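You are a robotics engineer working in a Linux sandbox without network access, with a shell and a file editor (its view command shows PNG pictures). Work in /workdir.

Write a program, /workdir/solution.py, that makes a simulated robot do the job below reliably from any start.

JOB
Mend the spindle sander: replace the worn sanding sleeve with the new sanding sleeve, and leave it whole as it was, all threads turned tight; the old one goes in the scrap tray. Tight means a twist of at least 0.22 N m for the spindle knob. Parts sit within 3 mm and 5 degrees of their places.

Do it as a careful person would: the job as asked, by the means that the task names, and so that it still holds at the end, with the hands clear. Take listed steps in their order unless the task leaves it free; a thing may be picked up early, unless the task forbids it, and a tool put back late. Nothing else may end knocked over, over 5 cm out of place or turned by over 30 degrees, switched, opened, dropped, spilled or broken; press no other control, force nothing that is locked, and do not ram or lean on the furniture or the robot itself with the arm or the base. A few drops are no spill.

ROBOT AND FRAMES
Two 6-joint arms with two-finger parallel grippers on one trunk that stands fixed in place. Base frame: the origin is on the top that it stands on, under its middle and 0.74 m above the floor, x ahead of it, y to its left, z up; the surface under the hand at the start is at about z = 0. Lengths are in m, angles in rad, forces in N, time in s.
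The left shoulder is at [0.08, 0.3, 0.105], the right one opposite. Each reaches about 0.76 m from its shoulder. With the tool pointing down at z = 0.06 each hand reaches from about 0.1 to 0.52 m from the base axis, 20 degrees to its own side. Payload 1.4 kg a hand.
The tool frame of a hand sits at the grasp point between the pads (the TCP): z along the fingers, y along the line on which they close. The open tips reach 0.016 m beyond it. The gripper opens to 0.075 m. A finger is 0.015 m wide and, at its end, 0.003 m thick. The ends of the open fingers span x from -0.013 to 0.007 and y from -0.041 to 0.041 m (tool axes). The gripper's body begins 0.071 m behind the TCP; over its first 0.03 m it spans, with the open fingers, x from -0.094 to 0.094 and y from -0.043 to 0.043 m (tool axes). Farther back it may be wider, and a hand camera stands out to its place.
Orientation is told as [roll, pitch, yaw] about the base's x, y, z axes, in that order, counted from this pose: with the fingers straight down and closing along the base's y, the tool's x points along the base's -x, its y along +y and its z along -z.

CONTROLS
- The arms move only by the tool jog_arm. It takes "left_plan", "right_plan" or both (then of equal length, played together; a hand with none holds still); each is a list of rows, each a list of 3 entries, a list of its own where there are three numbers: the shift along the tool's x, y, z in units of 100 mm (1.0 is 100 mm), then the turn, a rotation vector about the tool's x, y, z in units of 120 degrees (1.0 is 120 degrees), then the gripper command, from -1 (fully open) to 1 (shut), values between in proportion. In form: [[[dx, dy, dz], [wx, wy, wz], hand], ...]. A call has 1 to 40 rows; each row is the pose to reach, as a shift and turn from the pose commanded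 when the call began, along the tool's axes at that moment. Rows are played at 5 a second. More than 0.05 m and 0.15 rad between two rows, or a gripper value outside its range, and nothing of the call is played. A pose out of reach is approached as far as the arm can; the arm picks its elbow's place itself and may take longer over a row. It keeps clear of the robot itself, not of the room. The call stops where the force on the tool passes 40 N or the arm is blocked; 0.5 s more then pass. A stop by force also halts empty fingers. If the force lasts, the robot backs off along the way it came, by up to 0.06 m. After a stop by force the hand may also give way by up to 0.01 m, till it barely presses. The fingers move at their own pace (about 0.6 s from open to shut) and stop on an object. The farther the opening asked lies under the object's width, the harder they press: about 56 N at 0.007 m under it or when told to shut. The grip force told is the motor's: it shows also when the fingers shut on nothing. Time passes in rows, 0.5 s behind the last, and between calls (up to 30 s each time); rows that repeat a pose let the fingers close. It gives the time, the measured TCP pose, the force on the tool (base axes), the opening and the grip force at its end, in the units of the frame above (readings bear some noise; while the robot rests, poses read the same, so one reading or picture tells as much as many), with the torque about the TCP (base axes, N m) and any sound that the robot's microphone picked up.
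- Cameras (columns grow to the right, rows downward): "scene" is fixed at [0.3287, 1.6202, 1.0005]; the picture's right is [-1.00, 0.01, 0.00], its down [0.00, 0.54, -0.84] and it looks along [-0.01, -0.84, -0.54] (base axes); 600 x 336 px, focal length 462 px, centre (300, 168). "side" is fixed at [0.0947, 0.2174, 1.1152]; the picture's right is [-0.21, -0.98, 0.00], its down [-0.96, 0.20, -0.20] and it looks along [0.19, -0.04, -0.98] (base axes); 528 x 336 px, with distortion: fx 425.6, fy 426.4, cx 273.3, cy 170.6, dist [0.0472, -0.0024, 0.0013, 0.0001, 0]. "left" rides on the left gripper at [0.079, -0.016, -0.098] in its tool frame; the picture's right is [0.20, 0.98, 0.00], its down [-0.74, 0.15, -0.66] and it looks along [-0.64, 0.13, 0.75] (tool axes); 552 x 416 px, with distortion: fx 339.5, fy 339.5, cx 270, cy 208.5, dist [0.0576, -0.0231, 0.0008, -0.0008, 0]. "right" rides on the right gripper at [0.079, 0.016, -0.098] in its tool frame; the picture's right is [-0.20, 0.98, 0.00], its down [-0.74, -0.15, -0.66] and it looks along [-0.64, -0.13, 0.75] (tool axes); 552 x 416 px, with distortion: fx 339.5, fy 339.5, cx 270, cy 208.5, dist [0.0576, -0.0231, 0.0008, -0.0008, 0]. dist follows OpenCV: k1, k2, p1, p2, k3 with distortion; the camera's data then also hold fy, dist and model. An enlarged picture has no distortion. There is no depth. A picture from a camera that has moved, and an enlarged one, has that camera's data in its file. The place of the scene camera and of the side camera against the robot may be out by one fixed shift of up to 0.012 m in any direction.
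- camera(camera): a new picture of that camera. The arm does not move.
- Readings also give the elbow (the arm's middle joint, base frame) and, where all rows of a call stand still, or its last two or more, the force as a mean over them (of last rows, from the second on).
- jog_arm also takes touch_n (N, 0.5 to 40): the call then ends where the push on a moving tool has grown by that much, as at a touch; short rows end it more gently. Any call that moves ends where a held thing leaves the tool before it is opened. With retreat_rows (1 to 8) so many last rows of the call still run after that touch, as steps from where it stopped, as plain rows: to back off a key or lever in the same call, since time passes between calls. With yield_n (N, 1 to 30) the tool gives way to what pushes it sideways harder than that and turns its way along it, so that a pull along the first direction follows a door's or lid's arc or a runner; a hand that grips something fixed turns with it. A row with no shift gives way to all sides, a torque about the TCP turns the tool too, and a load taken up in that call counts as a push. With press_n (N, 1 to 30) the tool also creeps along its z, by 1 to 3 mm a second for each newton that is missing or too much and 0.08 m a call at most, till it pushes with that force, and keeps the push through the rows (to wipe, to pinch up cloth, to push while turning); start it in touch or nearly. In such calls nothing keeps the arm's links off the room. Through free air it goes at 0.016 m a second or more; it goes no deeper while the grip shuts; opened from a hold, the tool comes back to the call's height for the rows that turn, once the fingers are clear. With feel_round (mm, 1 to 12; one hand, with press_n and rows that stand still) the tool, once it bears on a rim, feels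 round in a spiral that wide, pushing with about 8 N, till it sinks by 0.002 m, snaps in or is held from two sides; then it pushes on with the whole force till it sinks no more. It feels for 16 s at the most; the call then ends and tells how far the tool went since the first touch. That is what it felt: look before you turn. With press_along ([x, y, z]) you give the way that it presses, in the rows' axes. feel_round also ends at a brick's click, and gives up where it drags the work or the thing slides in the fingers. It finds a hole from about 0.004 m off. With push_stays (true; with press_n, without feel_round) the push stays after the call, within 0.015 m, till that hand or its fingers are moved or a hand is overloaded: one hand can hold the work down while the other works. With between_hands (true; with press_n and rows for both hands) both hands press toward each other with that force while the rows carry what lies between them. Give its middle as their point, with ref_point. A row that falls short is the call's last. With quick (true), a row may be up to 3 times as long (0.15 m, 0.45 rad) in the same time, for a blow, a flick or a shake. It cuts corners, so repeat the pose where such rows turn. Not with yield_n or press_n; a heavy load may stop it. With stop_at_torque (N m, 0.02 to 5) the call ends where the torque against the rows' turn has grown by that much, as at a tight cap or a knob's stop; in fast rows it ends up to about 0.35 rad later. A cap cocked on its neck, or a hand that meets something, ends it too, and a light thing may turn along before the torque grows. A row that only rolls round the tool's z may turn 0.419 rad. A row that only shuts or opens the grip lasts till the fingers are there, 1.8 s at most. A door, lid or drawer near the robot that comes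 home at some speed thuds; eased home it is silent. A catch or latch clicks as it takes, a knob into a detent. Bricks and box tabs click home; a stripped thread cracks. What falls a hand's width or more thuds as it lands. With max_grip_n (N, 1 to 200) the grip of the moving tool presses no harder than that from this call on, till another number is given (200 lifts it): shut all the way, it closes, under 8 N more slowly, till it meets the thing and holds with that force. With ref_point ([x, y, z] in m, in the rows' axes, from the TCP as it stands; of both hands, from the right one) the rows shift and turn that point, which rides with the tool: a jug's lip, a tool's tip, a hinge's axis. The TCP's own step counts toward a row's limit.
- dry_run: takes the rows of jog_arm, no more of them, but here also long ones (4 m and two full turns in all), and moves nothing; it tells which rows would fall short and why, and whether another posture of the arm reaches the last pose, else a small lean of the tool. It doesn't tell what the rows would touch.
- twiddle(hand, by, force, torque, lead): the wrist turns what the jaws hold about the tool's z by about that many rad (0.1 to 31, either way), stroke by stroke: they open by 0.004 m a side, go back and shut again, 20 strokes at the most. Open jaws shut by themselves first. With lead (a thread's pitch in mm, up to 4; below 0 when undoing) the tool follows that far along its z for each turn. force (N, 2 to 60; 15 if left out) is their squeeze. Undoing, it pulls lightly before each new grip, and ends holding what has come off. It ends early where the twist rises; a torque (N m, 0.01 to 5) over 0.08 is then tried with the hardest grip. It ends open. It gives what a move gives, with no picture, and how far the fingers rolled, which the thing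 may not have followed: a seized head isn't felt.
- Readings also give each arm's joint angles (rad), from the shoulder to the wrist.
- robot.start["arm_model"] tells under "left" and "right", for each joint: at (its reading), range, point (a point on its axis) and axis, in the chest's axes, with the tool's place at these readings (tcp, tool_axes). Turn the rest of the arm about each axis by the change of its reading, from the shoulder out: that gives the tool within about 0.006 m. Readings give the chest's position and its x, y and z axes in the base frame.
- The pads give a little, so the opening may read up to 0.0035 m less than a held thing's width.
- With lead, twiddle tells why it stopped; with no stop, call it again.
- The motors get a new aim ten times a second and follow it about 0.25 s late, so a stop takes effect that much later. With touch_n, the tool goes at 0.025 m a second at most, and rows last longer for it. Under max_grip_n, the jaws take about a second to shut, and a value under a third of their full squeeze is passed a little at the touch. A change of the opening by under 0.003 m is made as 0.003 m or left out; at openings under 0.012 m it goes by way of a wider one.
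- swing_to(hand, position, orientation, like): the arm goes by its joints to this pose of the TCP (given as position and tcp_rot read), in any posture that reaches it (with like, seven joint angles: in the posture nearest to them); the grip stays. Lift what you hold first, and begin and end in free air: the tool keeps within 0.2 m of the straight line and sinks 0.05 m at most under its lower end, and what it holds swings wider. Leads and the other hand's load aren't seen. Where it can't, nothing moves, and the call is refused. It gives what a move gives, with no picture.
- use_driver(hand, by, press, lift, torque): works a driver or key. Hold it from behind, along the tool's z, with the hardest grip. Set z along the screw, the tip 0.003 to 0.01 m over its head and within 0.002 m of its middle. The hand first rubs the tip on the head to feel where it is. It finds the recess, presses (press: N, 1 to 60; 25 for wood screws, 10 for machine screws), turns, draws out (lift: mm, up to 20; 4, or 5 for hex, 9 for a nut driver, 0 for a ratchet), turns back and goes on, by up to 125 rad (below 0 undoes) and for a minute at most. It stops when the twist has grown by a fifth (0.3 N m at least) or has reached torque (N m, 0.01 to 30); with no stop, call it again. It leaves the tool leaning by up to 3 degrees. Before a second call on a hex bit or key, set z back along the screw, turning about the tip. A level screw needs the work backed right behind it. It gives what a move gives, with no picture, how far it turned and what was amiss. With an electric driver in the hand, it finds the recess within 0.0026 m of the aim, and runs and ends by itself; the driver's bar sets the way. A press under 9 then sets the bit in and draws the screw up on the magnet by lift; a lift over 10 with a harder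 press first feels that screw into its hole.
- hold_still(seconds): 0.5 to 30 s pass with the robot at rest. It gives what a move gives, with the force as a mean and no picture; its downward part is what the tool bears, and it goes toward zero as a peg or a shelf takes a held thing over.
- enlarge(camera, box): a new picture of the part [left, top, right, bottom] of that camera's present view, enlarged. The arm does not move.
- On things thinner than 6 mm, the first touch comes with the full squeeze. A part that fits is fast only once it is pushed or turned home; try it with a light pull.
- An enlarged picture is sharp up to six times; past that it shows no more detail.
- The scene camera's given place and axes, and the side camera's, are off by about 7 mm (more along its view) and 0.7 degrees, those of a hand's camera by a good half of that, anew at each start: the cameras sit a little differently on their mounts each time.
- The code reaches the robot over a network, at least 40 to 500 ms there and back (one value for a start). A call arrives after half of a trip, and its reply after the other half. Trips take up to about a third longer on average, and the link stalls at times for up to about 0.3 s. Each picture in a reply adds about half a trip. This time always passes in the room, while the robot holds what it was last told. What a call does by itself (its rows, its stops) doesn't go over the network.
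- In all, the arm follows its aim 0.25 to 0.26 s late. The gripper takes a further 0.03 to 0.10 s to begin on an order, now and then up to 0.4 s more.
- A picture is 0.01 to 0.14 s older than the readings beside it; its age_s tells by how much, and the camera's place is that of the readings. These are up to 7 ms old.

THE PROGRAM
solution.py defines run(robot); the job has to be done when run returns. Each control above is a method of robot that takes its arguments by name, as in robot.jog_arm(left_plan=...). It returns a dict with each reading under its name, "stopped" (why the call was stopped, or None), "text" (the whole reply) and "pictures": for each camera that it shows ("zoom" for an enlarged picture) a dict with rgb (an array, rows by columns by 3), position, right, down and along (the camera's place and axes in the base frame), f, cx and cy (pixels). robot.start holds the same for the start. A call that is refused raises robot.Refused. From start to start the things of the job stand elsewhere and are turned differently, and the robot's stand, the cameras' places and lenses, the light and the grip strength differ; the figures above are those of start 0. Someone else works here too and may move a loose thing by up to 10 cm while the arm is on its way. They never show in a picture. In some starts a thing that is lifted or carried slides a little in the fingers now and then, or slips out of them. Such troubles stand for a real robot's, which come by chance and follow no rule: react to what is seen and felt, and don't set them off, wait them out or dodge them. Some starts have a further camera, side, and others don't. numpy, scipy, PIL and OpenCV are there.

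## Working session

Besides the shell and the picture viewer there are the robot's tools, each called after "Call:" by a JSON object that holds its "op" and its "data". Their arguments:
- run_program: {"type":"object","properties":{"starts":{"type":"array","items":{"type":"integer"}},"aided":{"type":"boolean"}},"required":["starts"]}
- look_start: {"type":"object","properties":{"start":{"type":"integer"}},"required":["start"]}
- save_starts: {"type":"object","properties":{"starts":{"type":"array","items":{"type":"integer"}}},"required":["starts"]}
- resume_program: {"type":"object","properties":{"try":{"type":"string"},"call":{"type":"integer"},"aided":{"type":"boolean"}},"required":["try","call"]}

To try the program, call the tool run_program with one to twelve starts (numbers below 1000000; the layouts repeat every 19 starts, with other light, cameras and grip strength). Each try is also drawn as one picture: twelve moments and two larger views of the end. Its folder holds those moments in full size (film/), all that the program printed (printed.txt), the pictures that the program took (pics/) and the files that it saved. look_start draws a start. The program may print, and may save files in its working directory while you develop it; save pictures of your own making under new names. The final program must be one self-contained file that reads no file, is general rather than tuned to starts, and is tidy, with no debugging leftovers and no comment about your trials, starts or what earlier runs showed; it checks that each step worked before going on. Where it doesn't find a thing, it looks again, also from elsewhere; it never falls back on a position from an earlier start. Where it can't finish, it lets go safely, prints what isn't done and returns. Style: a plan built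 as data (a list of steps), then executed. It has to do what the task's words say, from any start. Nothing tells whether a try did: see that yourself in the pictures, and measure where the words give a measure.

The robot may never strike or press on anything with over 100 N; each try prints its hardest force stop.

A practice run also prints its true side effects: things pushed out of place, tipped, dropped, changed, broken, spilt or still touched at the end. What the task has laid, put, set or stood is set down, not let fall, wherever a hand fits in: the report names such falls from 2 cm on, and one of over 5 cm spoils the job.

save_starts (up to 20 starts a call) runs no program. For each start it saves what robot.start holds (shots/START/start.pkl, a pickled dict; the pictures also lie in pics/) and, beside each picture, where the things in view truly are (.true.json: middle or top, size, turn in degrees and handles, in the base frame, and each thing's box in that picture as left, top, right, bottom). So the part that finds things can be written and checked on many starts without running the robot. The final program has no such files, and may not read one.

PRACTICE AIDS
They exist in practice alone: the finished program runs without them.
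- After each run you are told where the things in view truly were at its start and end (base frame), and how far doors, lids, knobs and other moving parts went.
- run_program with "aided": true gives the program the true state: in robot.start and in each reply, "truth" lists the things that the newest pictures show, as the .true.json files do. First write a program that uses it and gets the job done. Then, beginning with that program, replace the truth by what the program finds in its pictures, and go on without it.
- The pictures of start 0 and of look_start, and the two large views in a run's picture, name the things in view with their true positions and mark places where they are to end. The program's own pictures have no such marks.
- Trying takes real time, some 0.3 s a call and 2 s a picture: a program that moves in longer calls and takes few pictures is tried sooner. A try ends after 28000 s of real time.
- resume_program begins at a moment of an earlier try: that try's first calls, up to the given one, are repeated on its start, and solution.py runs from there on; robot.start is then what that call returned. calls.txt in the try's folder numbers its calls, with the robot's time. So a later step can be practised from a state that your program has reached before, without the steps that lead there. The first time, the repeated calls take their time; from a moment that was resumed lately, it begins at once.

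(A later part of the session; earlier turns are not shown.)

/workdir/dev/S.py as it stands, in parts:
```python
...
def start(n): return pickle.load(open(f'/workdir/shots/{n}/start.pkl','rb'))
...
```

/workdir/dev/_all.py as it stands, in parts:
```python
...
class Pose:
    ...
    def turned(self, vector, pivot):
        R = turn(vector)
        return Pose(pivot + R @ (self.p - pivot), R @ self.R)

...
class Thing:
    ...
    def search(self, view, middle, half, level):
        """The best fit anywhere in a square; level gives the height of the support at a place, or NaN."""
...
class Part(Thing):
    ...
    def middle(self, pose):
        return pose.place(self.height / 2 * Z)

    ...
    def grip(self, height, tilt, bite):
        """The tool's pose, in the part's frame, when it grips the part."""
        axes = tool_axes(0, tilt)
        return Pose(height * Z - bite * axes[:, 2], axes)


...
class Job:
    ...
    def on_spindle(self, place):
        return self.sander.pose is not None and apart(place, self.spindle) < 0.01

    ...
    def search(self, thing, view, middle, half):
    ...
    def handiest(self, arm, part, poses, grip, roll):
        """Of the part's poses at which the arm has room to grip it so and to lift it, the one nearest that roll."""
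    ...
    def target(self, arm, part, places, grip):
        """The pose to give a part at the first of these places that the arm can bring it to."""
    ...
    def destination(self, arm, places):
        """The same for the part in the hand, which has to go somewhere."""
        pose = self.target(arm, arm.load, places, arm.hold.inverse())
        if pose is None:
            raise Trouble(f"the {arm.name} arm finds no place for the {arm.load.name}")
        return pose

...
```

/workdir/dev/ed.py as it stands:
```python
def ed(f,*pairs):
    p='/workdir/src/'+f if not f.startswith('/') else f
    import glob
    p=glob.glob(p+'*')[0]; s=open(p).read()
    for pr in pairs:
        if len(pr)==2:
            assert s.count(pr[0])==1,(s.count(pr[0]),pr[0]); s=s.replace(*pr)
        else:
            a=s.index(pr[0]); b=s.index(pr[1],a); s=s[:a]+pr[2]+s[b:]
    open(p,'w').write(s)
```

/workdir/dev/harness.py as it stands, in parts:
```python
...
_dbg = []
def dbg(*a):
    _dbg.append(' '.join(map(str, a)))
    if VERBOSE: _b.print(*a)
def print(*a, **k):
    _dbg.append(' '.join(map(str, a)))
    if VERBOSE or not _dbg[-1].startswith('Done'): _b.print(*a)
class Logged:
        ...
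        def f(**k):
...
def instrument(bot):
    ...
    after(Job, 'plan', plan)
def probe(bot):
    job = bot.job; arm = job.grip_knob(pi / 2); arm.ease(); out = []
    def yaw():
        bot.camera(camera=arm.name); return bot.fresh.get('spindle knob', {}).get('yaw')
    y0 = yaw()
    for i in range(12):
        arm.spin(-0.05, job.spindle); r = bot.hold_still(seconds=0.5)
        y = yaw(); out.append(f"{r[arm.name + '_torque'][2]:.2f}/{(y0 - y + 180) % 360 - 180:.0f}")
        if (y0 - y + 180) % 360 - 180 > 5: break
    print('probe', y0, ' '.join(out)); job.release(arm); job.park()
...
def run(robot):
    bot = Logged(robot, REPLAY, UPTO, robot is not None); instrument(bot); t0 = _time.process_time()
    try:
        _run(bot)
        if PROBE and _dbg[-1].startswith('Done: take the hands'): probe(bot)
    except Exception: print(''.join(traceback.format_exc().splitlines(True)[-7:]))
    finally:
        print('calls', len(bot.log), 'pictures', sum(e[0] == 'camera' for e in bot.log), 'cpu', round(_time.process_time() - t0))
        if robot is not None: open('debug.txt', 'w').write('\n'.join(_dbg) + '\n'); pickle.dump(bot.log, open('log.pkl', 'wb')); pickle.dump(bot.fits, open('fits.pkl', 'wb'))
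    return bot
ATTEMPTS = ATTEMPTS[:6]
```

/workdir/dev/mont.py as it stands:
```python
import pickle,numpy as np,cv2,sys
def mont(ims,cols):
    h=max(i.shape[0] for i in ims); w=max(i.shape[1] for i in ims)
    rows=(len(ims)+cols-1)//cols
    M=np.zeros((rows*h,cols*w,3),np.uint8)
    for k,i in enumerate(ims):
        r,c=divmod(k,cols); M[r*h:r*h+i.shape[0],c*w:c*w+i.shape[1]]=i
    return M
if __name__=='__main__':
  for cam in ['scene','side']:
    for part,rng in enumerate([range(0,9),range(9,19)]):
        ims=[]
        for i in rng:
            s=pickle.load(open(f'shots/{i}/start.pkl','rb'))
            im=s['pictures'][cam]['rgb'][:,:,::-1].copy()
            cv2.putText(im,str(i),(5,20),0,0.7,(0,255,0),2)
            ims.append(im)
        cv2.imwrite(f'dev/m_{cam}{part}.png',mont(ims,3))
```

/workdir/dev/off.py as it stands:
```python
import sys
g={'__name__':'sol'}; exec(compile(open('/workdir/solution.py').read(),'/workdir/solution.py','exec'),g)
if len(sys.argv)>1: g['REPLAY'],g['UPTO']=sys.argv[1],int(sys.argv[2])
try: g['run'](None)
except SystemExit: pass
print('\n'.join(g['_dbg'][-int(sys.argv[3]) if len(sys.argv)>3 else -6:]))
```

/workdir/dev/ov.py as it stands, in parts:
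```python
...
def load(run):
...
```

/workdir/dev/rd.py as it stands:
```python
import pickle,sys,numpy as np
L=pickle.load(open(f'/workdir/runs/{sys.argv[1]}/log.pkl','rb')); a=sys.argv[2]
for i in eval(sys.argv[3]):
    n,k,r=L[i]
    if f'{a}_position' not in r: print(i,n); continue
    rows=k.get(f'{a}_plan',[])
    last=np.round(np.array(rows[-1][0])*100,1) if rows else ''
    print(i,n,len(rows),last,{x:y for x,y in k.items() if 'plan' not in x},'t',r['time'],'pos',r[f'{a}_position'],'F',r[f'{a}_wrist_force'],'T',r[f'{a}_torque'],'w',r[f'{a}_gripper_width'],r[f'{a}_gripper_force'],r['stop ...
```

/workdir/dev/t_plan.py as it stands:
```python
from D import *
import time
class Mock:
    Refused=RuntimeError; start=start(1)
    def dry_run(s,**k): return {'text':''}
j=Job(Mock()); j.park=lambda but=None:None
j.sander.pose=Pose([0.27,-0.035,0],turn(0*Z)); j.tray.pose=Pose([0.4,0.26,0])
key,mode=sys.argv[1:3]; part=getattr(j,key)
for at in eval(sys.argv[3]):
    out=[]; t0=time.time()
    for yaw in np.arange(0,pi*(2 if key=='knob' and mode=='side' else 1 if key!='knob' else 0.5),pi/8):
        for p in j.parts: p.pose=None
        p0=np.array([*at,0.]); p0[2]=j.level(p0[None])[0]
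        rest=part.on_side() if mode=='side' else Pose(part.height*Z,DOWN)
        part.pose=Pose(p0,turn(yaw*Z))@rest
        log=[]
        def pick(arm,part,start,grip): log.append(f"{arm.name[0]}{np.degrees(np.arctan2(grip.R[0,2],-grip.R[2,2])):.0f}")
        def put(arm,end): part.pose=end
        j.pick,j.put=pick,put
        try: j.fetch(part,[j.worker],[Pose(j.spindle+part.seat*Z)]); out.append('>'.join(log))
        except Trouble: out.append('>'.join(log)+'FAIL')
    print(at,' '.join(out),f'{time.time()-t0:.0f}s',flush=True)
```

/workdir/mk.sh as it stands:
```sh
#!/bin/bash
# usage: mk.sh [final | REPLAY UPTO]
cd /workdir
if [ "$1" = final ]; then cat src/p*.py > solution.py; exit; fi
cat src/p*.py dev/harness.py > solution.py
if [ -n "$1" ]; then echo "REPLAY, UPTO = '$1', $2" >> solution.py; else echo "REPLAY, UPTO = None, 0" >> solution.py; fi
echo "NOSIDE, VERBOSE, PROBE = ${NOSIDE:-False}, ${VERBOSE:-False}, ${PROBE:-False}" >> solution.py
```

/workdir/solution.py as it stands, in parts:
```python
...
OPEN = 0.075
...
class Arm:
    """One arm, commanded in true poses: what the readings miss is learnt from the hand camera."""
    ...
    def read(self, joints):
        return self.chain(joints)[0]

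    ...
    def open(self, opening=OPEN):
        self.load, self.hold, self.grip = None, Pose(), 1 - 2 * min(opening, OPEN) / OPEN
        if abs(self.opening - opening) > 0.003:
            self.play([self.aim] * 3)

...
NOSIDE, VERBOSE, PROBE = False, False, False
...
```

```bash
cd /workdir; tail -12 runs/030_start15/debug.txt | cut -c1-170; python3 dev/rd.py 030_start15 right "range(176,186)"; python3 dev/rd.py 028_start15 right "range(179,186)"
```

```text
   [173] sight right n 177 [ 0.5 -0.2 -0. ] [-0.17  0.06 -0.05]
   [173] spindle washer share 0.77 n 65 at [270.7 -42.   59.2] tilt 0.0 err [-0.5 -0.3  0.3] yaw -90.0 truetilt 0 z [0.059, 0.063]
   [173] search washer share 0.21 n 23 at [255.4 -17.3  16.3] tilt 0.0 err [-15.8  24.4 -42.6] yaw -90.0 truetilt 0 z [0.059, 0.063]
   [179] lower left 0.2 lag [0.5 0.6 1.5] miss [-0.5 -0.9 -0.2]
   [180] sight right n 138 [ 0.  -0.7  0.1] [-0.06 -0.15 -0.05]
   [180] spindle washer share 0.82 n 73 at [270.8 -41.9  58.7] tilt 0.0 err [-0.4 -0.2 -0.2] yaw -90.0 truetilt 0 z [0.059, 0.063]
   [182] closed right on washer 0.0448
      STOP 184 stopped in row 3 (right hand): the held thing left the tool; the commanded pose is now the measured one
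the washer slipped out of the fingers
   [185] sight right n 175 [-0.9  1.4 -0.1] [0.16 0.1  0.25]
{'name': 'spindle washer', 'centre': [0.27, -0.035, 0.061], 'size': [0.047, 0.047, 0.004], 'yaw': -90.0, 'tilt': 0, 'foot_top_z': [0.059, 0.063]}
calls 186 pictures 37 cpu 16
176 jog_arm 3 [-0.2  0.1  8. ] {} t 353.4 pos [0.2711, -0.0392, 0.0844] F [0.2, -0.3, 0.3] T [-0.03, 0.02, 0.01] w 0.0711 0.0 
177 jog_arm 3 [-0.2  0.2  8. ] {} t 354.8 pos [0.2706, -0.0389, 0.0768] F [0.2, 0.9, 1.0] T [-0.03, 0.03, 0.0] w 0.0711 0.0 
178 jog_arm 3 [-0.2 -0.1  8. ] {} t 356.1 pos [0.2709, -0.0389, 0.0689] F [-1.1, -0.4, 0.5] T [-0.01, 0.0, 0.04] w 0.0711 0.0 
179 jog_arm 1 [-0.  -0.   3.5] {} t 357.0 pos [0.2713, -0.0381, 0.0656] F [-1.0, 0.2, 1.2] T [0.02, 0.02, 0.01] w 0.0711 0.0 
180 camera
181 jog_arm 1 [0.3 0.3 0. ] {} t 358.5 pos [0.2713, -0.0381, 0.0656] F [-0.7, 0.0, 0.5] T [-0.02, 0.0, 0.0] w 0.0711 0.1 
182 jog_arm 3 [0. 0. 0.] {'max_grip_n': 35} t 360.8 pos [0.2702, -0.0388, 0.0632] F [-0.8, 0.1, 0.2] T [-0.03, 0.02, -0.01] w 0.0448 33.2 
183 jog_arm 4 [  0.2  -0.  -14. ] {} t 362.4 pos [0.2699, -0.0387, 0.0745] F [2.0, 2.6, -1.0] T [-0.01, -0.05, 0.03] w 0.0448 33.3 
184 jog_arm 3 [  0.4  -0.  -25.4] {} t 364.9 pos [0.2715, -0.0393, 0.1008] F [-0.1, -0.2, -0.6] T [-0.02, 0.03, -0.01] w 0.0104 0.1 stopped in row 3 (right hand): the held thing left the tool; the commanded pose is now the measured one
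185 camera
179 jog_arm 1 [-0.2  0.5  2.4] {} t 340.7 pos [0.2706, -0.038, 0.0741] F [0.8, 0.6, 2.7] T [-0.01, 0.01, 0.03] w 0.0732 0.0 
180 camera
181 jog_arm 1 [-0.1 -0.2 -0. ] {} t 342.2 pos [0.2708, -0.0382, 0.0743] F [-0.1, 0.1, 0.9] T [-0.02, -0.01, 0.0] w 0.0732 0.0 
182 jog_arm 3 [0. 0. 0.] {'max_grip_n': 35} t 344.5 pos [0.2712, -0.0386, 0.0718] F [0.1, 1.1, 1.3] T [-0.02, 0.04, -0.01] w 0.0456 31.1 
183 jog_arm 4 [  0.3  -0.  -14. ] {} t 346.0 pos [0.2715, -0.04, 0.0837] F [-0.5, -0.6, -2.7] T [0.02, -0.03, -0.04] w 0.0456 31.9 
184 jog_arm 2 [  0.3  -0.  -16.1] {} t 347.2 pos [0.2706, -0.0395, 0.0994] F [-1.3, -2.2, -1.7] T [0.03, -0.02, 0.01] w 0.0456 31.5 
185 jog_arm 5 [ 57.4 -86.    1.6] {} t 349.8 pos [0.2995, -0.1195, 0.1018] F [4.2, 2.9, 1.4] T [-0.04, 0.06, -0.02] w 0.0 26.4 stopped in row 5 (right hand): the held thing left the tool; the commanded pose is now the measured one
```

```bash
cd /workdir/dev; export OPENBLAS_NUM_THREADS=1; python3 - <<'EOF'
from ed import ed
ed('p5',
("    def target(self, arm, part, places, grip):","    def destination(","""    def target(self, arm, part, places, grip):
        \"\"\"The pose to give a part at the first of these places that the arm can bring it to.\"\"\"
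        for place in places:
            roll = self.roll
            if part is self.knob and self.on_spindle(place.p):
                roll = pi / 2       # leaves a half turn for the thread
                if grip.R[2, 2] > -0.985:
                    continue
            elif abs(place.R[2, 2]) < 0.5:
                roll = pi * (grip.R[2, 0] < 0)      # its top toward the arm, which can then stand it up
            poses = [place.turned(yaw * Z, part.middle(place)) for yaw in np.arange(24) * pi / 12]
            pose = self.handiest(arm, part, poses, grip, roll)
            if pose:
                return pose
        return None

"""))
ed('p3',("0.7, -0.7, pi / 2, -pi / 2, pi - 0.8, 0.8 - pi, pi)","0.7, -0.7, -pi / 2, pi / 2, pi - 0.8, 0.8 - pi, pi)"))
EOF
python3 t_plan.py knob down "[(0.27,-0.12),(0.24,-0.09),(0.38,-0.1),(0.16,-0.1)]" & python3 t_plan.py knob side "[(0.27,-0.12),(0.24,-0.09),(0.38,-0.1),(0.16,-0.1)]" > k.txt; wait; cat k.txt; python3 t_plan.py new side "[(0.27,-0.12),(0.38,-0.1),(0.2,-0.22),(0.45,-0.2)]"
```

```text
(0.27, -0.12) r180>r134>r90>r46>r0 r134>r90>r-46>r0 r180>r134>r90>r46>r0 r180>r134>r90>r46>r0 2s
(0.24, -0.09) l134>r46>r0 r180>r134>r90>r46>r0 r180>r134>r90>r46>r0 r134>l-46>r0 2s
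(0.38, -0.1) r180>r180>r180>r134>r90>r46FAIL r180>r180>r180>r134>r90>r46FAIL r180>r180>r180>r134>r90>r46FAIL r180>r180>r180>r134>r90>r46FAIL 3s
(0.16, -0.1) r180>r180>r180>r134>r90>r46FAIL r180>r180>r180>r134>r90>r46FAIL r180>r180>r180>r134>r90>r46FAIL r180>r180>r180>r134>r90>r46FAIL 4sTraceback (most recent call last):
  File "/workdir/dev/t_plan.py", line 14, in <module>
    rest=part.on_side() if mode=='side' else Pose(part.height*Z,DOWN)
         ~~~~~~~~~~~~^^
TypeError: Part.on_side() missing 1 required positional argument: 'axis_height'
Traceback (most recent call last):
  File "/workdir/dev/t_plan.py", line 14, in <module>
    rest=part.on_side() if mode=='side' else Pose(part.height*Z,DOWN)
         ~~~~~~~~~~~~^^
TypeError: Part.on_side() missing 1 required positional argument: 'axis_height'
```

```bash
cd /workdir/dev; export OPENBLAS_NUM_THREADS=1; sed -i "s/part.on_side() if/part.lying()[0] if/" t_plan.py; python3 t_plan.py new side "[(0.27,-0.12),(0.38,-0.1),(0.2,-0.22),(0.45,-0.2)]" & python3 t_plan.py knob side "[(0.27,-0.12),(0.24,-0.09),(0.38,-0.1),(0.16,-0.1)]" > k.txt; wait; cat k.txt
```

```text
(0.27, -0.12) r-43 r-43 r-43 r-43 r-43 r52 r90>r-43 r52 1s
(0.38, -0.1) r90>r52 r90>r52 r-43 r-43 r52 r52 r90>r52 r90>r52 2s
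(0.2, -0.22) r90>r52 r-43 r-43 r90>r52 r52 r52 r52 r52 1s
(0.45, -0.2) r90>r52 r-43 r-43 r52 r52 r52 r90>r52 r90>r52 2s
(0.27, -0.12) r90>r46>r0 r90>r46>r0 r134>r90>r-46>r0 l-46>r0 l-46>r0 l-46>r0 FAIL r46>r0 r-46>r0 r-46>r0 r-46>r0 r-46>r0 r-46>r0 r46>r0 r90>r46>r0 r90>r46>r0 5s
(0.24, -0.09) r134>l-46>r0 r134>l-46>r0 l-46>r0 l-46>r0 r134>l-46>r0 r134>l-46>r0 l-46>r0 r46>r0 r-46>r0 r-46>r0 r-46>r0 r-46>r0 r-46>r0 r46>r0 r90>l-40>r0 r90>l-40>r0 5s
(0.38, -0.1) r90>r46>r0 r90>r46>r0 r90>r46>r0 l46>r0 l-46>r0 l-46>r0 r90>r46>r0 FAIL r-46>r0 r-46>r0 r-46>r0 r-46>r0 r46>r0 r46>r0 r90>r46>r0 r90>r46>r0 4s
(0.16, -0.1) r90>r46>r0 r90>r46>r0 r90>r46>r0 l-46>r0 l-46>r0 l-46>r0 l-46>r0 l46>r0 r46>r0 r-46>r0 r-46>r0 r-46>r0 r-46>r0 r-46>r0 r-46>r0 r90>r46>r0 5s
```

```bash
cd /workdir; python3 - <<'EOF'
s=open('dev/harness.py').read()
s=s.replace("def probe(bot):","""def inject(bot):
    seed = int(abs(bot.start['left_position'][0] * 1e4 + bot.start['right_position'][2] * 1e7)) + DROP.get('seed', 0)
    rng = np.random.default_rng(seed); other = DROP['others'][seed % len(DROP['others'])]
    todo = list(DROP['all']) + list(other); S = dict(left=None, carry=False); print('drops', todo)
    close_on, play = Arm.close_on, Arm.play
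    def closed(arm, part):
        close_on(arm, part)
        key = part.name[:3] + ('<' if bot.job.on_spindle(part.pose.p) else '>')
        S.update(key=key, left=int(rng.integers(1, 11 if part.name[0] in 'wk' and part.name[1] != 'o' else 14)) if key in todo else None)
    def played(arm, path, **o):
        if arm.load and S['carry'] and S['left'] is not None and bot.old is None or (arm.load and S['carry'] and S['left'] is not None and len(bot.log) > bot.upto):
            if len(path) < S['left']: S['left'] -= len(path)
            else:
                k = S['left']; S['left'] = None; todo.remove(S['key'])
                path = (list(path) + [path[-1]] * 6)[:k + 1]; path += [path[-1]] * 7
                rows = arm.rows(path); r = list(rows.values())[0]
                for row in r[k - 1:k + 3]: row[2] = 1 - 2 * min(arm.load.width + 0.016, OPEN) / OPEN
                bot.jog_arm(**rows); arm.aim = path[-1]; dbg('      DROP', S['key'], k); path = path[-1:] * 2
        return play(arm, path, **o)
    def carrying(f):
        def g(*a):
            was, S['carry'] = S['carry'], True
            try: return f(*a)
            finally: S['carry'] = was
        return g
    Arm.close_on, Arm.play, Arm.rise, Arm.travel = closed, played, carrying(Arm.rise), carrying(Arm.travel)
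def probe(bot):""")
s=s.replace("instrument(bot); t0","instrument(bot); DROP and inject(bot); t0")
s=s.replace("if VERBOSE or not _dbg[-1].startswith('Done'): _b.print(*a)","if VERBOSE or not (_dbg[-1].startswith('Done') or DROP and 'slipped' in _dbg[-1]): _b.print(*a)")
s=s.replace("ATTEMPTS = ATTEMPTS[:6]\n","")
open('dev/harness.py','w').write(s)
s=open('mk.sh').read()
s+='echo "DROP = ${DROP:-None}" >> solution.py\n'
open('mk.sh','w').write(s)
EOF
DROP="dict(all=['was<','was>','was>'],others=[['kno<'],['kno>'],['wor<'],['new>']])" ./mk.sh; tail -4 solution.py; export OPENBLAS_NUM_THREADS=1; python3 dev/off.py 028_start15 160
```

```text
    return bot
REPLAY, UPTO = None, 0
NOSIDE, VERBOSE, PROBE = False, False, False
DROP = dict(all=['was<','was>','was>'],others=[['kno<'],['kno>'],['wor<'],['new>']])
drops ['was<', 'was>', 'was>', 'kno>']
calls 161 pictures 33 cpu 16
   [149] comes off True
Done: unscrew the knob
   [153] sight right n 176 [-0.4  1.7 -0.1] [ 0.18 -0.2  -0.11]
   [153] hold [ 1.2  0.1 23.5] knob share 0.82 n 28 at [ 237.  -139.9   85. ] tilt 0.2 err [-0.6 -0.4 -0.8] yaw -164.0 truetilt 0 z [0.085, 0.113]
   [160] lower left 0.4 lag [0.4 0.3 1.1] miss [-0.2  0.6 -0.4]
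calls 161 pictures 33 cpu 16
```

Call:
{"op": "run_program", "data": {"starts": [8,9,10,17,15,19,21,23,25,26,31,33], "aided": true}}

```text
start 8: the program ran to its end; ended at 947 s after 598 calls; force stops 0; side effects: none; picture: runs/031_start8/film.png
truly, at the start (base frame, m): new sanding sleeve middle [0.231, -0.229, 0.025], turned 23.0 degrees; spindle washer middle [0.27, -0.035, 0.061], turned -90.0 degrees; spindle knob middle [0.27, -0.035, 0.077], turned -90.0 degrees; worn sanding sleeve middle [0.27, -0.035, 0.033], turned -90.0 degrees; scrap tray top [0.368, 0.218, 0.004], turned -84.0 degrees; wide sanding sleeve middle [0.36, -0.375, 0.025], turned -90.0 degrees; scrap tray middle [0.368, 0.218, 0.02], turned -84.0 degrees; maple shelf bracket middle [0.698, 0.383, 0.01], turned -82.0 degrees; cherry shelf bracket middle [0.694, -0.465, 0.01], turned -104.0 degrees; spindle sander leaflet middle [0.675, 0.019, 0.133], turned -86.0 degrees
truly, at the end (base frame, m): new sanding sleeve middle [0.27, -0.035, 0.033], turned 66.0 degrees; spindle washer middle [0.27, -0.035, 0.06], turned -82.0 degrees; spindle knob middle [0.27, -0.035, 0.076], turned -178.0 degrees; worn sanding sleeve middle [0.365, 0.219, 0.029], turned -41.0 degrees; scrap tray top [0.368, 0.218, 0.004], turned -84.0 degrees; wide sanding sleeve middle [0.36, -0.375, 0.025], turned -90.0 degrees; scrap tray middle [0.368, 0.218, 0.02], turned -84.0 degrees
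drops ['was<', 'was>', 'was>', 'wor<']
The knob bears 0.66 N m.
calls 599 pictures 88 cpu 40

start 9: the program ran to its end; ended at 607 s after 395 calls; force stops 0; side effects: none; picture: runs/031_start9/film.png
truly, at the start (base frame, m): new sanding sleeve middle [0.251, -0.268, 0.025], turned 44.0 degrees; spindle washer middle [0.27, -0.035, 0.061], turned -90.0 degrees; spindle knob middle [0.27, -0.035, 0.077], turned -90.0 degrees; worn sanding sleeve middle [0.27, -0.035, 0.033], turned -90.0 degrees; scrap tray top [0.3, 0.275, 0.004], turned -124.0 degrees; wide sanding sleeve middle [0.36, -0.375, 0.025], turned -90.0 degrees; scrap tray middle [0.3, 0.275, 0.02], turned -124.0 degrees; maple shelf bracket middle [0.698, 0.383, 0.01], turned -82.0 degrees; cherry shelf bracket middle [0.694, -0.465, 0.01], turned -104.0 degrees; spindle sander leaflet middle [0.663, 0.059, 0.133], turned -99.0 degrees
truly, at the end (base frame, m): sanding drum middle [0.27, -0.035, 0.033], turned -90.0 degrees; new sanding sleeve middle [0.27, -0.034, 0.033], turned 73.0 degrees; spindle washer middle [0.275, -0.082, 0.016], turned -119.0 degrees; spindle knob middle [0.24, -0.094, 0.028], turned -112.0 degrees; worn sanding sleeve middle [0.297, 0.276, 0.029], turned -41.0 degrees; scrap tray top [0.3, 0.275, 0.004], turned -124.0 degrees; scrap tray middle [0.3, 0.275, 0.02], turned -124.0 degrees; wide sanding sleeve middle [0.36, -0.375, 0.025], turned -90.0 degrees
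drops ['was<', 'was>', 'was>', 'kno<']
put the washer back: no arm can bring the washer to its place
put the washer back: no arm can bring the washer to its place
put the washer back: no arm can bring the washer to its place
put the washer back: no arm can bring the washer to its place
put the washer back: no arm can bring the washer to its place
put the washer back: no arm can bring the washer to its place
Not done: put the washer back; put the knob back; tighten the knob; take the hands away
calls 396 pictures 70 cpu 37

start 10: the program ran to its end; ended at 853 s after 546 calls; force stops 0; side effects: none; picture: runs/031_start10/film.png
truly, at the start (base frame, m): new sanding sleeve middle [0.385, -0.227, 0.025], turned -79.0 degrees; spindle washer middle [0.27, -0.035, 0.061], turned -90.0 degrees; spindle knob middle [0.27, -0.035, 0.077], turned -90.0 degrees; worn sanding sleeve middle [0.27, -0.035, 0.033], turned -90.0 degrees; scrap tray top [0.457, 0.194, 0.004], turned -52.0 degrees; wide sanding sleeve middle [0.36, -0.375, 0.025], turned -90.0 degrees; scrap tray middle [0.457, 0.194, 0.02], turned -52.0 degrees; maple shelf bracket middle [0.698, 0.383, 0.01], turned -82.0 degrees; cherry shelf bracket middle [0.694, -0.465, 0.01], turned -104.0 degrees; spindle sander leaflet middle [0.691, -0.019, 0.133], turned -93.0 degrees
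truly, at the end (base frame, m): new sanding sleeve middle [0.27, -0.035, 0.033], turned -41.0 degrees; spindle washer middle [0.27, -0.035, 0.06], turned -82.0 degrees; spindle knob middle [0.27, -0.035, 0.076], turned 167.0 degrees; worn sanding sleeve middle [0.456, 0.198, 0.029], turned 69.0 degrees; scrap tray top [0.457, 0.194, 0.004], turned -52.0 degrees; wide sanding sleeve middle [0.36, -0.375, 0.025], turned -90.0 degrees; scrap tray middle [0.457, 0.194, 0.02], turned -52.0 degrees
drops ['was<', 'was>', 'was>', 'new>']
      SOUND 255 heard: thud
The knob bears 0.67 N m.
calls 547 pictures 82 cpu 36

start 17: the program ran to its end; ended at 1006 s after 599 calls; force stops 0; side effects: none; picture: runs/031_start17/film.png
truly, at the start (base frame, m): new sanding sleeve middle [0.134, -0.09, 0.025], turned 77.0 degrees; spindle washer middle [0.27, -0.035, 0.061], turned -90.0 degrees; spindle knob middle [0.27, -0.035, 0.077], turned -90.0 degrees; worn sanding sleeve middle [0.27, -0.035, 0.033], turned -90.0 degrees; scrap tray top [0.413, 0.236, 0.004], turned -123.0 degrees; scrap tray middle [0.413, 0.236, 0.02], turned -123.0 degrees; wide sanding sleeve middle [0.36, -0.375, 0.025], turned -90.0 degrees; maple shelf bracket middle [0.698, 0.383, 0.01], turned -82.0 degrees; spindle sander leaflet middle [0.647, -0.073, 0.133], turned -92.0 degrees; cherry shelf bracket middle [0.694, -0.465, 0.01], turned -104.0 degrees
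truly, at the end (base frame, m): new sanding sleeve middle [0.27, -0.035, 0.033], turned 70.0 degrees; spindle washer middle [0.27, -0.035, 0.06], turned 82.0 degrees; spindle knob middle [0.27, -0.035, 0.076], turned 163.0 degrees; worn sanding sleeve middle [0.411, 0.239, 0.029], turned -48.0 degrees; scrap tray top [0.413, 0.236, 0.004], turned -123.0 degrees; wide sanding sleeve middle [0.36, -0.375, 0.025], turned -90.0 degrees; scrap tray middle [0.413, 0.236, 0.02], turned -123.0 degrees
drops ['was<', 'was>', 'was>', 'new>']
put the washer back: the fingers did not get down to the washer
put the washer back: no arm can bring the washer to its place
put the washer back: no arm can bring the washer to its place
The knob bears 0.78 N m.
calls 600 pictures 89 cpu 41

start 15: the program ran to its end; ended at 927 s after 549 calls; force stops 0; side effects: none; picture: runs/031_start15/film.png
truly, at the start (base frame, m): new sanding sleeve middle [0.19, -0.228, 0.025], turned 14.0 degrees; spindle washer middle [0.27, -0.035, 0.061], turned -90.0 degrees; spindle knob middle [0.27, -0.035, 0.077], turned -90.0 degrees; worn sanding sleeve middle [0.27, -0.035, 0.033], turned -90.0 degrees; scrap tray top [0.441, 0.251, 0.004], turned -114.0 degrees; scrap tray middle [0.441, 0.251, 0.02], turned -114.0 degrees; wide sanding sleeve middle [0.36, -0.375, 0.025], turned -90.0 degrees; spindle sander leaflet middle [0.596, -0.134, 0.133], turned -72.0 degrees; maple shelf bracket middle [0.698, 0.383, 0.01], turned -82.0 degrees; cherry shelf bracket middle [0.694, -0.465, 0.01], turned -104.0 degrees
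truly, at the end (base frame, m): new sanding sleeve middle [0.269, -0.035, 0.033], turned 48.0 degrees; spindle washer middle [0.27, -0.035, 0.06], turned -142.0 degrees; spindle knob middle [0.27, -0.035, 0.076], turned 162.0 degrees; worn sanding sleeve middle [0.439, 0.252, 0.029], turned -36.0 degrees; scrap tray top [0.441, 0.251, 0.004], turned -114.0 degrees; wide sanding sleeve middle [0.36, -0.375, 0.025], turned -90.0 degrees; scrap tray middle [0.441, 0.251, 0.02], turned -114.0 degrees; spindle sander leaflet middle [0.596, -0.134, 0.133], turned -72.0 degrees
drops ['was<', 'was>', 'was>', 'kno>']
The knob bears 0.70 N m.
calls 550 pictures 82 cpu 39

start 19: the program ran to its end; ended at 988 s after 628 calls; force stops 0; side effects: none; picture: runs/031_start19/film.png
truly, at the start (base frame, m): new sanding sleeve middle [0.196, -0.067, 0.025], turned 96.0 degrees; spindle washer middle [0.27, 0.165, 0.061], turned -90.0 degrees; spindle knob middle [0.27, 0.165, 0.077], turned -90.0 degrees; worn sanding sleeve middle [0.27, 0.165, 0.033], turned -90.0 degrees; scrap tray top [0.371, 0.467, 0.004], turned -59.0 degrees; wide sanding sleeve middle [0.36, -0.175, 0.025], turned -90.0 degrees; scrap tray middle [0.371, 0.467, 0.02], turned -59.0 degrees; spindle sander leaflet middle [0.668, 0.226, 0.133], turned -99.0 degrees; cherry shelf bracket middle [0.694, -0.265, 0.01], turned -104.0 degrees; maple shelf bracket middle [0.698, 0.583, 0.01], turned -82.0 degrees
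truly, at the end (base frame, m): new sanding sleeve middle [0.27, 0.165, 0.033], turned 138.0 degrees; spindle washer middle [0.27, 0.165, 0.06], turned 12.0 degrees; spindle knob middle [0.27, 0.165, 0.076], turned 167.0 degrees; worn sanding sleeve middle [0.367, 0.466, 0.029], turned -39.0 degrees; scrap tray top [0.371, 0.467, 0.004], turned -59.0 degrees; scrap tray middle [0.371, 0.467, 0.02], turned -59.0 degrees; wide sanding sleeve middle [0.36, -0.175, 0.025], turned -90.0 degrees; pull backplate middle [0.309, -0.75, 0.026], turned -90.0 degrees; hardware board middle [0.335, -0.75, 0.014], turned -90.0 degrees
drops ['was<', 'was>', 'was>', 'kno>']
put the washer back: the washer lies askew in the fingers
The knob bears 0.73 N m.
calls 629 pictures 91 cpu 44

start 21: the program ran to its end; ended at 1234 s after 678 calls; force stops 0; side effects: none; picture: runs/031_start21/film.png
truly, at the start (base frame, m): new sanding sleeve middle [0.147, -0.217, 0.025], turned -80.0 degrees; spindle washer middle [0.27, -0.035, 0.061], turned -90.0 degrees; spindle knob middle [0.27, -0.035, 0.077], turned -90.0 degrees; worn sanding sleeve middle [0.27, -0.035, 0.033], turned -90.0 degrees; scrap tray top [0.252, 0.318, 0.004], turned -117.0 degrees; wide sanding sleeve middle [0.36, -0.375, 0.025], turned -90.0 degrees; scrap tray middle [0.252, 0.318, 0.02], turned -117.0 degrees; spindle sander leaflet middle [0.632, -0.112, 0.133], turned -104.0 degrees; maple shelf bracket middle [0.698, 0.383, 0.01], turned -82.0 degrees; cherry shelf bracket middle [0.694, -0.465, 0.01], turned -104.0 degrees
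truly, at the end (base frame, m): new sanding sleeve middle [0.27, -0.035, 0.033], turned -62.0 degrees; spindle washer middle [0.27, -0.035, 0.06], turned 40.0 degrees; spindle knob middle [0.27, -0.035, 0.076], turned 83.0 degrees; worn sanding sleeve middle [0.249, 0.319, 0.029], turned -22.0 degrees; scrap tray middle [0.252, 0.318, 0.02], turned -117.0 degrees; wide sanding sleeve middle [0.36, -0.375, 0.025], turned -90.0 degrees
drops ['was<', 'was>', 'was>', 'kno<']
put the knob back: no arm can bring the knob to its place
The knob bears 0.68 N m.
calls 679 pictures 110 cpu 136

start 23: the program ran to its end; ended at 1302 s after 745 calls; force stops 0; side effects: none; picture: runs/031_start23/film.png
truly, at the start (base frame, m): new sanding sleeve middle [0.295, -0.033, 0.025], turned -154.0 degrees; spindle washer middle [0.27, 0.165, 0.061], turned -90.0 degrees; spindle knob middle [0.27, 0.165, 0.077], turned -90.0 degrees; worn sanding sleeve middle [0.27, 0.165, 0.033], turned -90.0 degrees; scrap tray top [0.195, 0.511, 0.004], turned -81.0 degrees; wide sanding sleeve middle [0.36, -0.175, 0.025], turned -90.0 degrees; spindle sander leaflet middle [0.617, 0.12, 0.133], turned -69.0 degrees; cherry shelf bracket middle [0.694, -0.265, 0.01], turned -104.0 degrees; scrap tray middle [0.195, 0.511, 0.02], turned -81.0 degrees; maple shelf bracket middle [0.698, 0.583, 0.01], turned -82.0 degrees
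truly, at the end (base frame, m): sanding drum middle [0.27, 0.166, 0.033], turned -90.0 degrees; new sanding sleeve middle [0.27, 0.165, 0.033], turned 68.0 degrees; spindle washer middle [0.269, 0.165, 0.06], turned 48.0 degrees; spindle knob middle [0.27, 0.165, 0.076], turned 60.0 degrees; worn sanding sleeve middle [0.192, 0.509, 0.029], turned 9.0 degrees; scrap tray top [0.195, 0.511, 0.004], turned -81.0 degrees; scrap tray middle [0.195, 0.511, 0.02], turned -81.0 degrees; wide sanding sleeve middle [0.36, -0.175, 0.025], turned -90.0 degrees; pull backplate middle [0.309, -0.75, 0.026], turned -90.0 degrees; hardware board middle [0.335, -0.75, 0.014], turned -90.0 degrees
drops ['was<', 'was>', 'was>', 'new>']
put the worn sleeve in the scrap tray: the worn sleeve is not where it should be
put the washer back: the washer lies askew in the fingers
The knob bears 0.66 N m.
calls 746 pictures 110 cpu 67

start 25: the program ran to its end; ended at 1016 s after 652 calls; force stops 0; side effects: none; picture: runs/031_start25/film.png
truly, at the start (base frame, m): new sanding sleeve middle [0.283, -0.355, 0.025], turned -75.0 degrees; spindle washer middle [0.27, -0.135, 0.061], turned -90.0 degrees; spindle knob middle [0.27, -0.135, 0.077], turned -90.0 degrees; worn sanding sleeve middle [0.27, -0.135, 0.033], turned -90.0 degrees; scrap tray top [0.214, 0.207, 0.004], turned -77.0 degrees; wide sanding sleeve middle [0.36, -0.475, 0.025], turned -90.0 degrees; scrap tray middle [0.214, 0.207, 0.02], turned -77.0 degrees; spindle sander leaflet middle [0.687, -0.256, 0.133], turned -89.0 degrees; maple shelf bracket middle [0.698, 0.283, 0.01], turned -82.0 degrees; cherry shelf bracket middle [0.694, -0.565, 0.01], turned -104.0 degrees
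truly, at the end (base frame, m): new sanding sleeve middle [0.27, -0.135, 0.033], turned -7.0 degrees; spindle washer middle [0.269, -0.135, 0.06], turned 153.0 degrees; spindle knob middle [0.27, -0.135, 0.076], turned -33.0 degrees; worn sanding sleeve middle [0.214, 0.208, 0.029], turned -173.0 degrees; scrap tray top [0.214, 0.207, 0.004], turned -77.0 degrees; wide sanding sleeve middle [0.36, -0.475, 0.025], turned -90.0 degrees; scrap tray middle [0.214, 0.207, 0.02], turned -77.0 degrees
drops ['was<', 'was>', 'was>', 'new>']
put the washer back: no arm can bring the washer to its place
put the washer back: the washer lies askew in the fingers
The knob bears 0.74 N m.
calls 653 pictures 93 cpu 41

start 26: the program ran to its end; ended at 811 s after 600 calls; force stops 0; side effects: none; picture: runs/031_start26/film.png
truly, at the start (base frame, m): new sanding sleeve middle [0.25, -0.136, 0.025], turned -152.0 degrees; spindle washer middle [0.27, 0.165, 0.061], turned -90.0 degrees; spindle knob middle [0.27, 0.165, 0.077], turned -90.0 degrees; worn sanding sleeve middle [0.27, 0.165, 0.033], turned -90.0 degrees; scrap tray top [0.39, 0.397, 0.004], turned -115.0 degrees; scrap tray middle [0.39, 0.397, 0.02], turned -115.0 degrees; wide sanding sleeve middle [0.36, -0.175, 0.025], turned -90.0 degrees; spindle sander leaflet middle [0.664, 0.174, 0.133], turned -97.0 degrees; cherry shelf bracket middle [0.694, -0.265, 0.01], turned -104.0 degrees; maple shelf bracket middle [0.698, 0.583, 0.01], turned -82.0 degrees
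truly, at the end (base frame, m): sanding drum middle [0.27, 0.165, 0.033], turned -90.0 degrees; new sanding sleeve middle [0.25, -0.136, 0.025], turned -152.0 degrees; spindle washer middle [0.252, 0.186, 0.037], turned -151.0 degrees; spindle knob middle [0.303, 0.199, 0.028], turned 109.0 degrees; worn sanding sleeve middle [0.27, 0.164, 0.033], turned -90.0 degrees; scrap tray top [0.39, 0.397, 0.004], turned -115.0 degrees; scrap tray middle [0.39, 0.397, 0.02], turned -115.0 degrees; wide sanding sleeve middle [0.36, -0.175, 0.025], turned -90.0 degrees; pull backplate middle [0.309, -0.75, 0.026], turned -90.0 degrees; hardware board middle [0.335, -0.75, 0.014], turned -90.0 degrees; drawer key middle [0.251, -0.81, 0.025], turned -90.0 degrees; drawer pull middle [0.425, -0.75, 0.031], turned -90.0 degrees
drops ['was<', 'was>', 'was>', 'wor<']
lay the washer aside: the washer is nowhere to be seen
lay the washer aside: the washer is nowhere to be seen
lay the washer aside: the washer is nowhere to be seen
lay the washer aside: the washer is nowhere to be seen
lay the washer aside: the washer is nowhere to be seen
lay the washer aside: the washer is nowhere to be seen
lay the washer aside: the washer is nowhere to be seen
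Not done: lay the washer aside; put the worn sleeve in the scrap tray; put the new sleeve on the drum; put the washer back; put the knob back; tighten the knob; take the hands away
calls 601 pictures 175 cpu 87

start 31: the program ran to its end; ended at 941 s after 585 calls; force stops 0; side effects: none; picture: runs/031_start31/film.png
truly, at the start (base frame, m): new sanding sleeve middle [0.43, -0.135, 0.025], turned -46.0 degrees; spindle washer middle [0.286, -0.187, 0.061], turned -45.0 degrees; spindle knob middle [0.286, -0.187, 0.077], turned -45.0 degrees; worn sanding sleeve middle [0.286, -0.187, 0.033], turned -45.0 degrees; scrap tray top [0.245, 0.064, 0.004], turned -77.0 degrees; maple shelf bracket middle [0.294, 0.41, 0.01], turned -37.0 degrees; wide sanding sleeve middle [0.59, -0.364, 0.025], turned -45.0 degrees; scrap tray middle [0.245, 0.064, 0.02], turned -77.0 degrees; spindle sander leaflet middle [0.548, 0.155, 0.133], turned -50.0 degrees
truly, at the end (base frame, m): new sanding sleeve middle [0.286, -0.189, 0.033], turned -13.0 degrees; spindle washer middle [0.286, -0.188, 0.06], turned -28.0 degrees; spindle knob middle [0.286, -0.187, 0.076], turned -42.0 degrees; worn sanding sleeve middle [0.249, 0.062, 0.029], turned -52.0 degrees; scrap tray top [0.245, 0.064, 0.004], turned -77.0 degrees; maple shelf bracket middle [0.294, 0.41, 0.01], turned -37.0 degrees; scrap tray middle [0.245, 0.064, 0.02], turned -77.0 degrees; spindle sander leaflet middle [0.548, 0.155, 0.133], turned -50.0 degrees; wide sanding sleeve middle [0.59, -0.364, 0.025], turned -45.0 degrees
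drops ['was<', 'was>', 'was>', 'kno>']
The knob bears 0.68 N m.
calls 586 pictures 84 cpu 41

start 33: the program ran to its end; ended at 1067 s after 791 calls; force stops 0; side effects: none; picture: runs/031_start33/film.png
truly, at the start (base frame, m): new sanding sleeve middle [0.461, -0.058, 0.025], turned 95.0 degrees; spindle washer middle [0.27, -0.035, 0.061], turned -90.0 degrees; spindle knob middle [0.27, -0.035, 0.077], turned -90.0 degrees; worn sanding sleeve middle [0.27, -0.035, 0.033], turned -90.0 degrees; scrap tray top [0.398, 0.252, 0.004], turned -52.0 degrees; scrap tray middle [0.398, 0.252, 0.02], turned -52.0 degrees; wide sanding sleeve middle [0.36, -0.375, 0.025], turned -90.0 degrees; maple shelf bracket middle [0.698, 0.383, 0.01], turned -82.0 degrees; cherry shelf bracket middle [0.694, -0.465, 0.01], turned -104.0 degrees; spindle sander leaflet middle [0.661, -0.002, 0.133], turned -78.0 degrees
truly, at the end (base frame, m): sanding drum middle [0.271, -0.034, 0.033], turned -91.0 degrees; new sanding sleeve middle [0.271, -0.034, 0.033], turned 14.0 degrees; spindle washer middle [0.262, -0.078, 0.044], turned -87.0 degrees; worn sanding sleeve middle [0.396, 0.252, 0.029], turned -30.0 degrees; scrap tray top [0.398, 0.252, 0.004], turned -52.0 degrees; wide sanding sleeve middle [0.36, -0.375, 0.025], turned -90.0 degrees; scrap tray middle [0.398, 0.252, 0.02], turned -52.0 degrees
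drops ['was<', 'was>', 'was>', 'kno<']
put the washer back: the washer is nowhere to be seen
put the washer back: the washer is nowhere to be seen
put the washer back: the washer is nowhere to be seen
put the washer back: the washer is nowhere to be seen
put the washer back: the washer is nowhere to be seen
put the washer back: the washer is nowhere to be seen
put the washer back: the washer is nowhere to be seen
Not done: put the washer back; put the knob back; tighten the knob; take the hands away
calls 792 pictures 211 cpu 101
```

```bash
cd /workdir; cat > dev/drops.py <<'EOF'
import sys,glob,pickle,re,numpy as np
N={'was':'spindle washer','kno':'spindle knob','wor':'worn sanding sleeve','new':'new sanding sleeve'}
for f in sorted(glob.glob(f'/workdir/runs/{sys.argv[1]}/debug.txt')):
    L=pickle.load(open(f.replace('debug.txt','log.pkl'),'rb')); lines=open(f).read().split('\n'); last=0; out=[]
    sp=[t for t in L[0][2]['truth'] if t['name'] in('spindle knob','spindle washer','worn sanding sleeve')][0]['centre']
    for i,l in enumerate(lines):
        m=re.match(r'\s+\[(\d+)\]',l)
        if m: last=int(m[1])
        m=re.search(r'DROP (\w+)(.) (\d+)',l)
        if m:
            for n in range(last+1,len(L)):
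                if L[n][0]!='camera': continue
                t=[t for t in L[n][2].get('truth',[]) if t['name']==N[m[1]] and 'centre' in t]
                if t: c=np.array(t[0]['centre']); d=(c-sp)*1e3; out.append(f"{m[1]}{m[2]}@{n}:({d[0]:.0f},{d[1]:.0f},z{c[2]*1e3:.0f},t{t[0]['tilt']})"); break
    print(f.split('/')[-2][9:],' '.join(out))
EOF
python3 dev/drops.py '031*'; cd dev; python3 - <<'EOF'
import cv2,glob,pickle,numpy as np
from mont import mont
ims=[]
for s,ns in ((9,None),(26,None),(33,None)):
    L=pickle.load(open(f'/workdir/runs/031_start{s}/log.pkl','rb'))
    c=[(i,e) for i,e in enumerate(L) if e[0]=='camera' and e[1]['camera'] in('left','right')]
    lo={9:300,26:190,33:330}[s]
    got=[]
    for i,e in c:
        t=[t for t in e[2]['truth'] if t['name']=='spindle washer' and 'centre' in t]
        if i>lo and t and (s!=33 or t[0]['centre'][2]>0.03) and (s!=26 or t[0]['tilt']>20): got.append((i,e))
    for i,e in got[-40:][:3]:
        im=list(e[2]['pictures'].values())[0]['rgb'][:,:,::-1].copy(); cv2.putText(im,f'{s} {i}',(5,20),0,0.7,(0,255,255),2); ims.append(im)
cv2.imwrite('v.png',mont(ims,3))
EOF
```

```text
10 was<@190:(22,-65,z16,t0) new>@261:(95,-125,z25,t0) was>@330:(23,-64,z16,t0) was>@357:(24,-63,z16,t0)
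15 was<@190:(28,-54,z16,t180) was>@329:(27,-57,z16,t180) was>@329:(27,-57,z16,t180) kno>@390:(-32,-100,z28,t0)
17 was<@190:(96,-87,z2,t0) new>@262:(-136,-55,z25,t0) was>@331:(94,-88,z2,t0) was>@374:(93,-90,z6,t10)
19 was>@307:(35,100,z16,t0) was>@333:(35,101,z16,t0) kno>@465:(-33,101,z28,t0)
21 kno<@158:(19,-270,z15,t64) was<@196:(-19,-77,z16,t180) was>@312:(-20,-79,z16,t180) was>@338:(-22,-81,z16,t180)
23 was<@192:(0,0,z61,t0) new>@331:(43,-182,z21,t90) was>@446:(36,100,z16,t0) was>@472:(23,57,z16,t0)
25 was<@198:(61,-87,z16,t180) new>@268:(11,-219,z25,t0) was>@336:(59,-89,z16,t180) was>@368:(55,-91,z16,t180)
26 was<@189:(-18,21,z37,t81)
31 was<@199:(-6,42,z16,t180) was>@329:(-13,41,z16,t0) was>@356:(-13,44,z16,t0) kno>@421:(-83,39,z28,t0)
33 kno<@158:(-5,-47,z28,t180) was<@183:(0,0,z61,t0) was>@330:(-8,-43,z44,t0)
8 was<@189:(0,0,z61,t0) wor<@251:(-1,1,z33,t0) was>@373:(32,-78,z16,t0) was>@399:(32,-78,z16,t0)
9 kno<@157:(-12,-54,z28,t0) was<@182:(0,-1,z61,t0) was>@330:(36,-101,z16,t0) was>@356:(5,-47,z16,t0)
```

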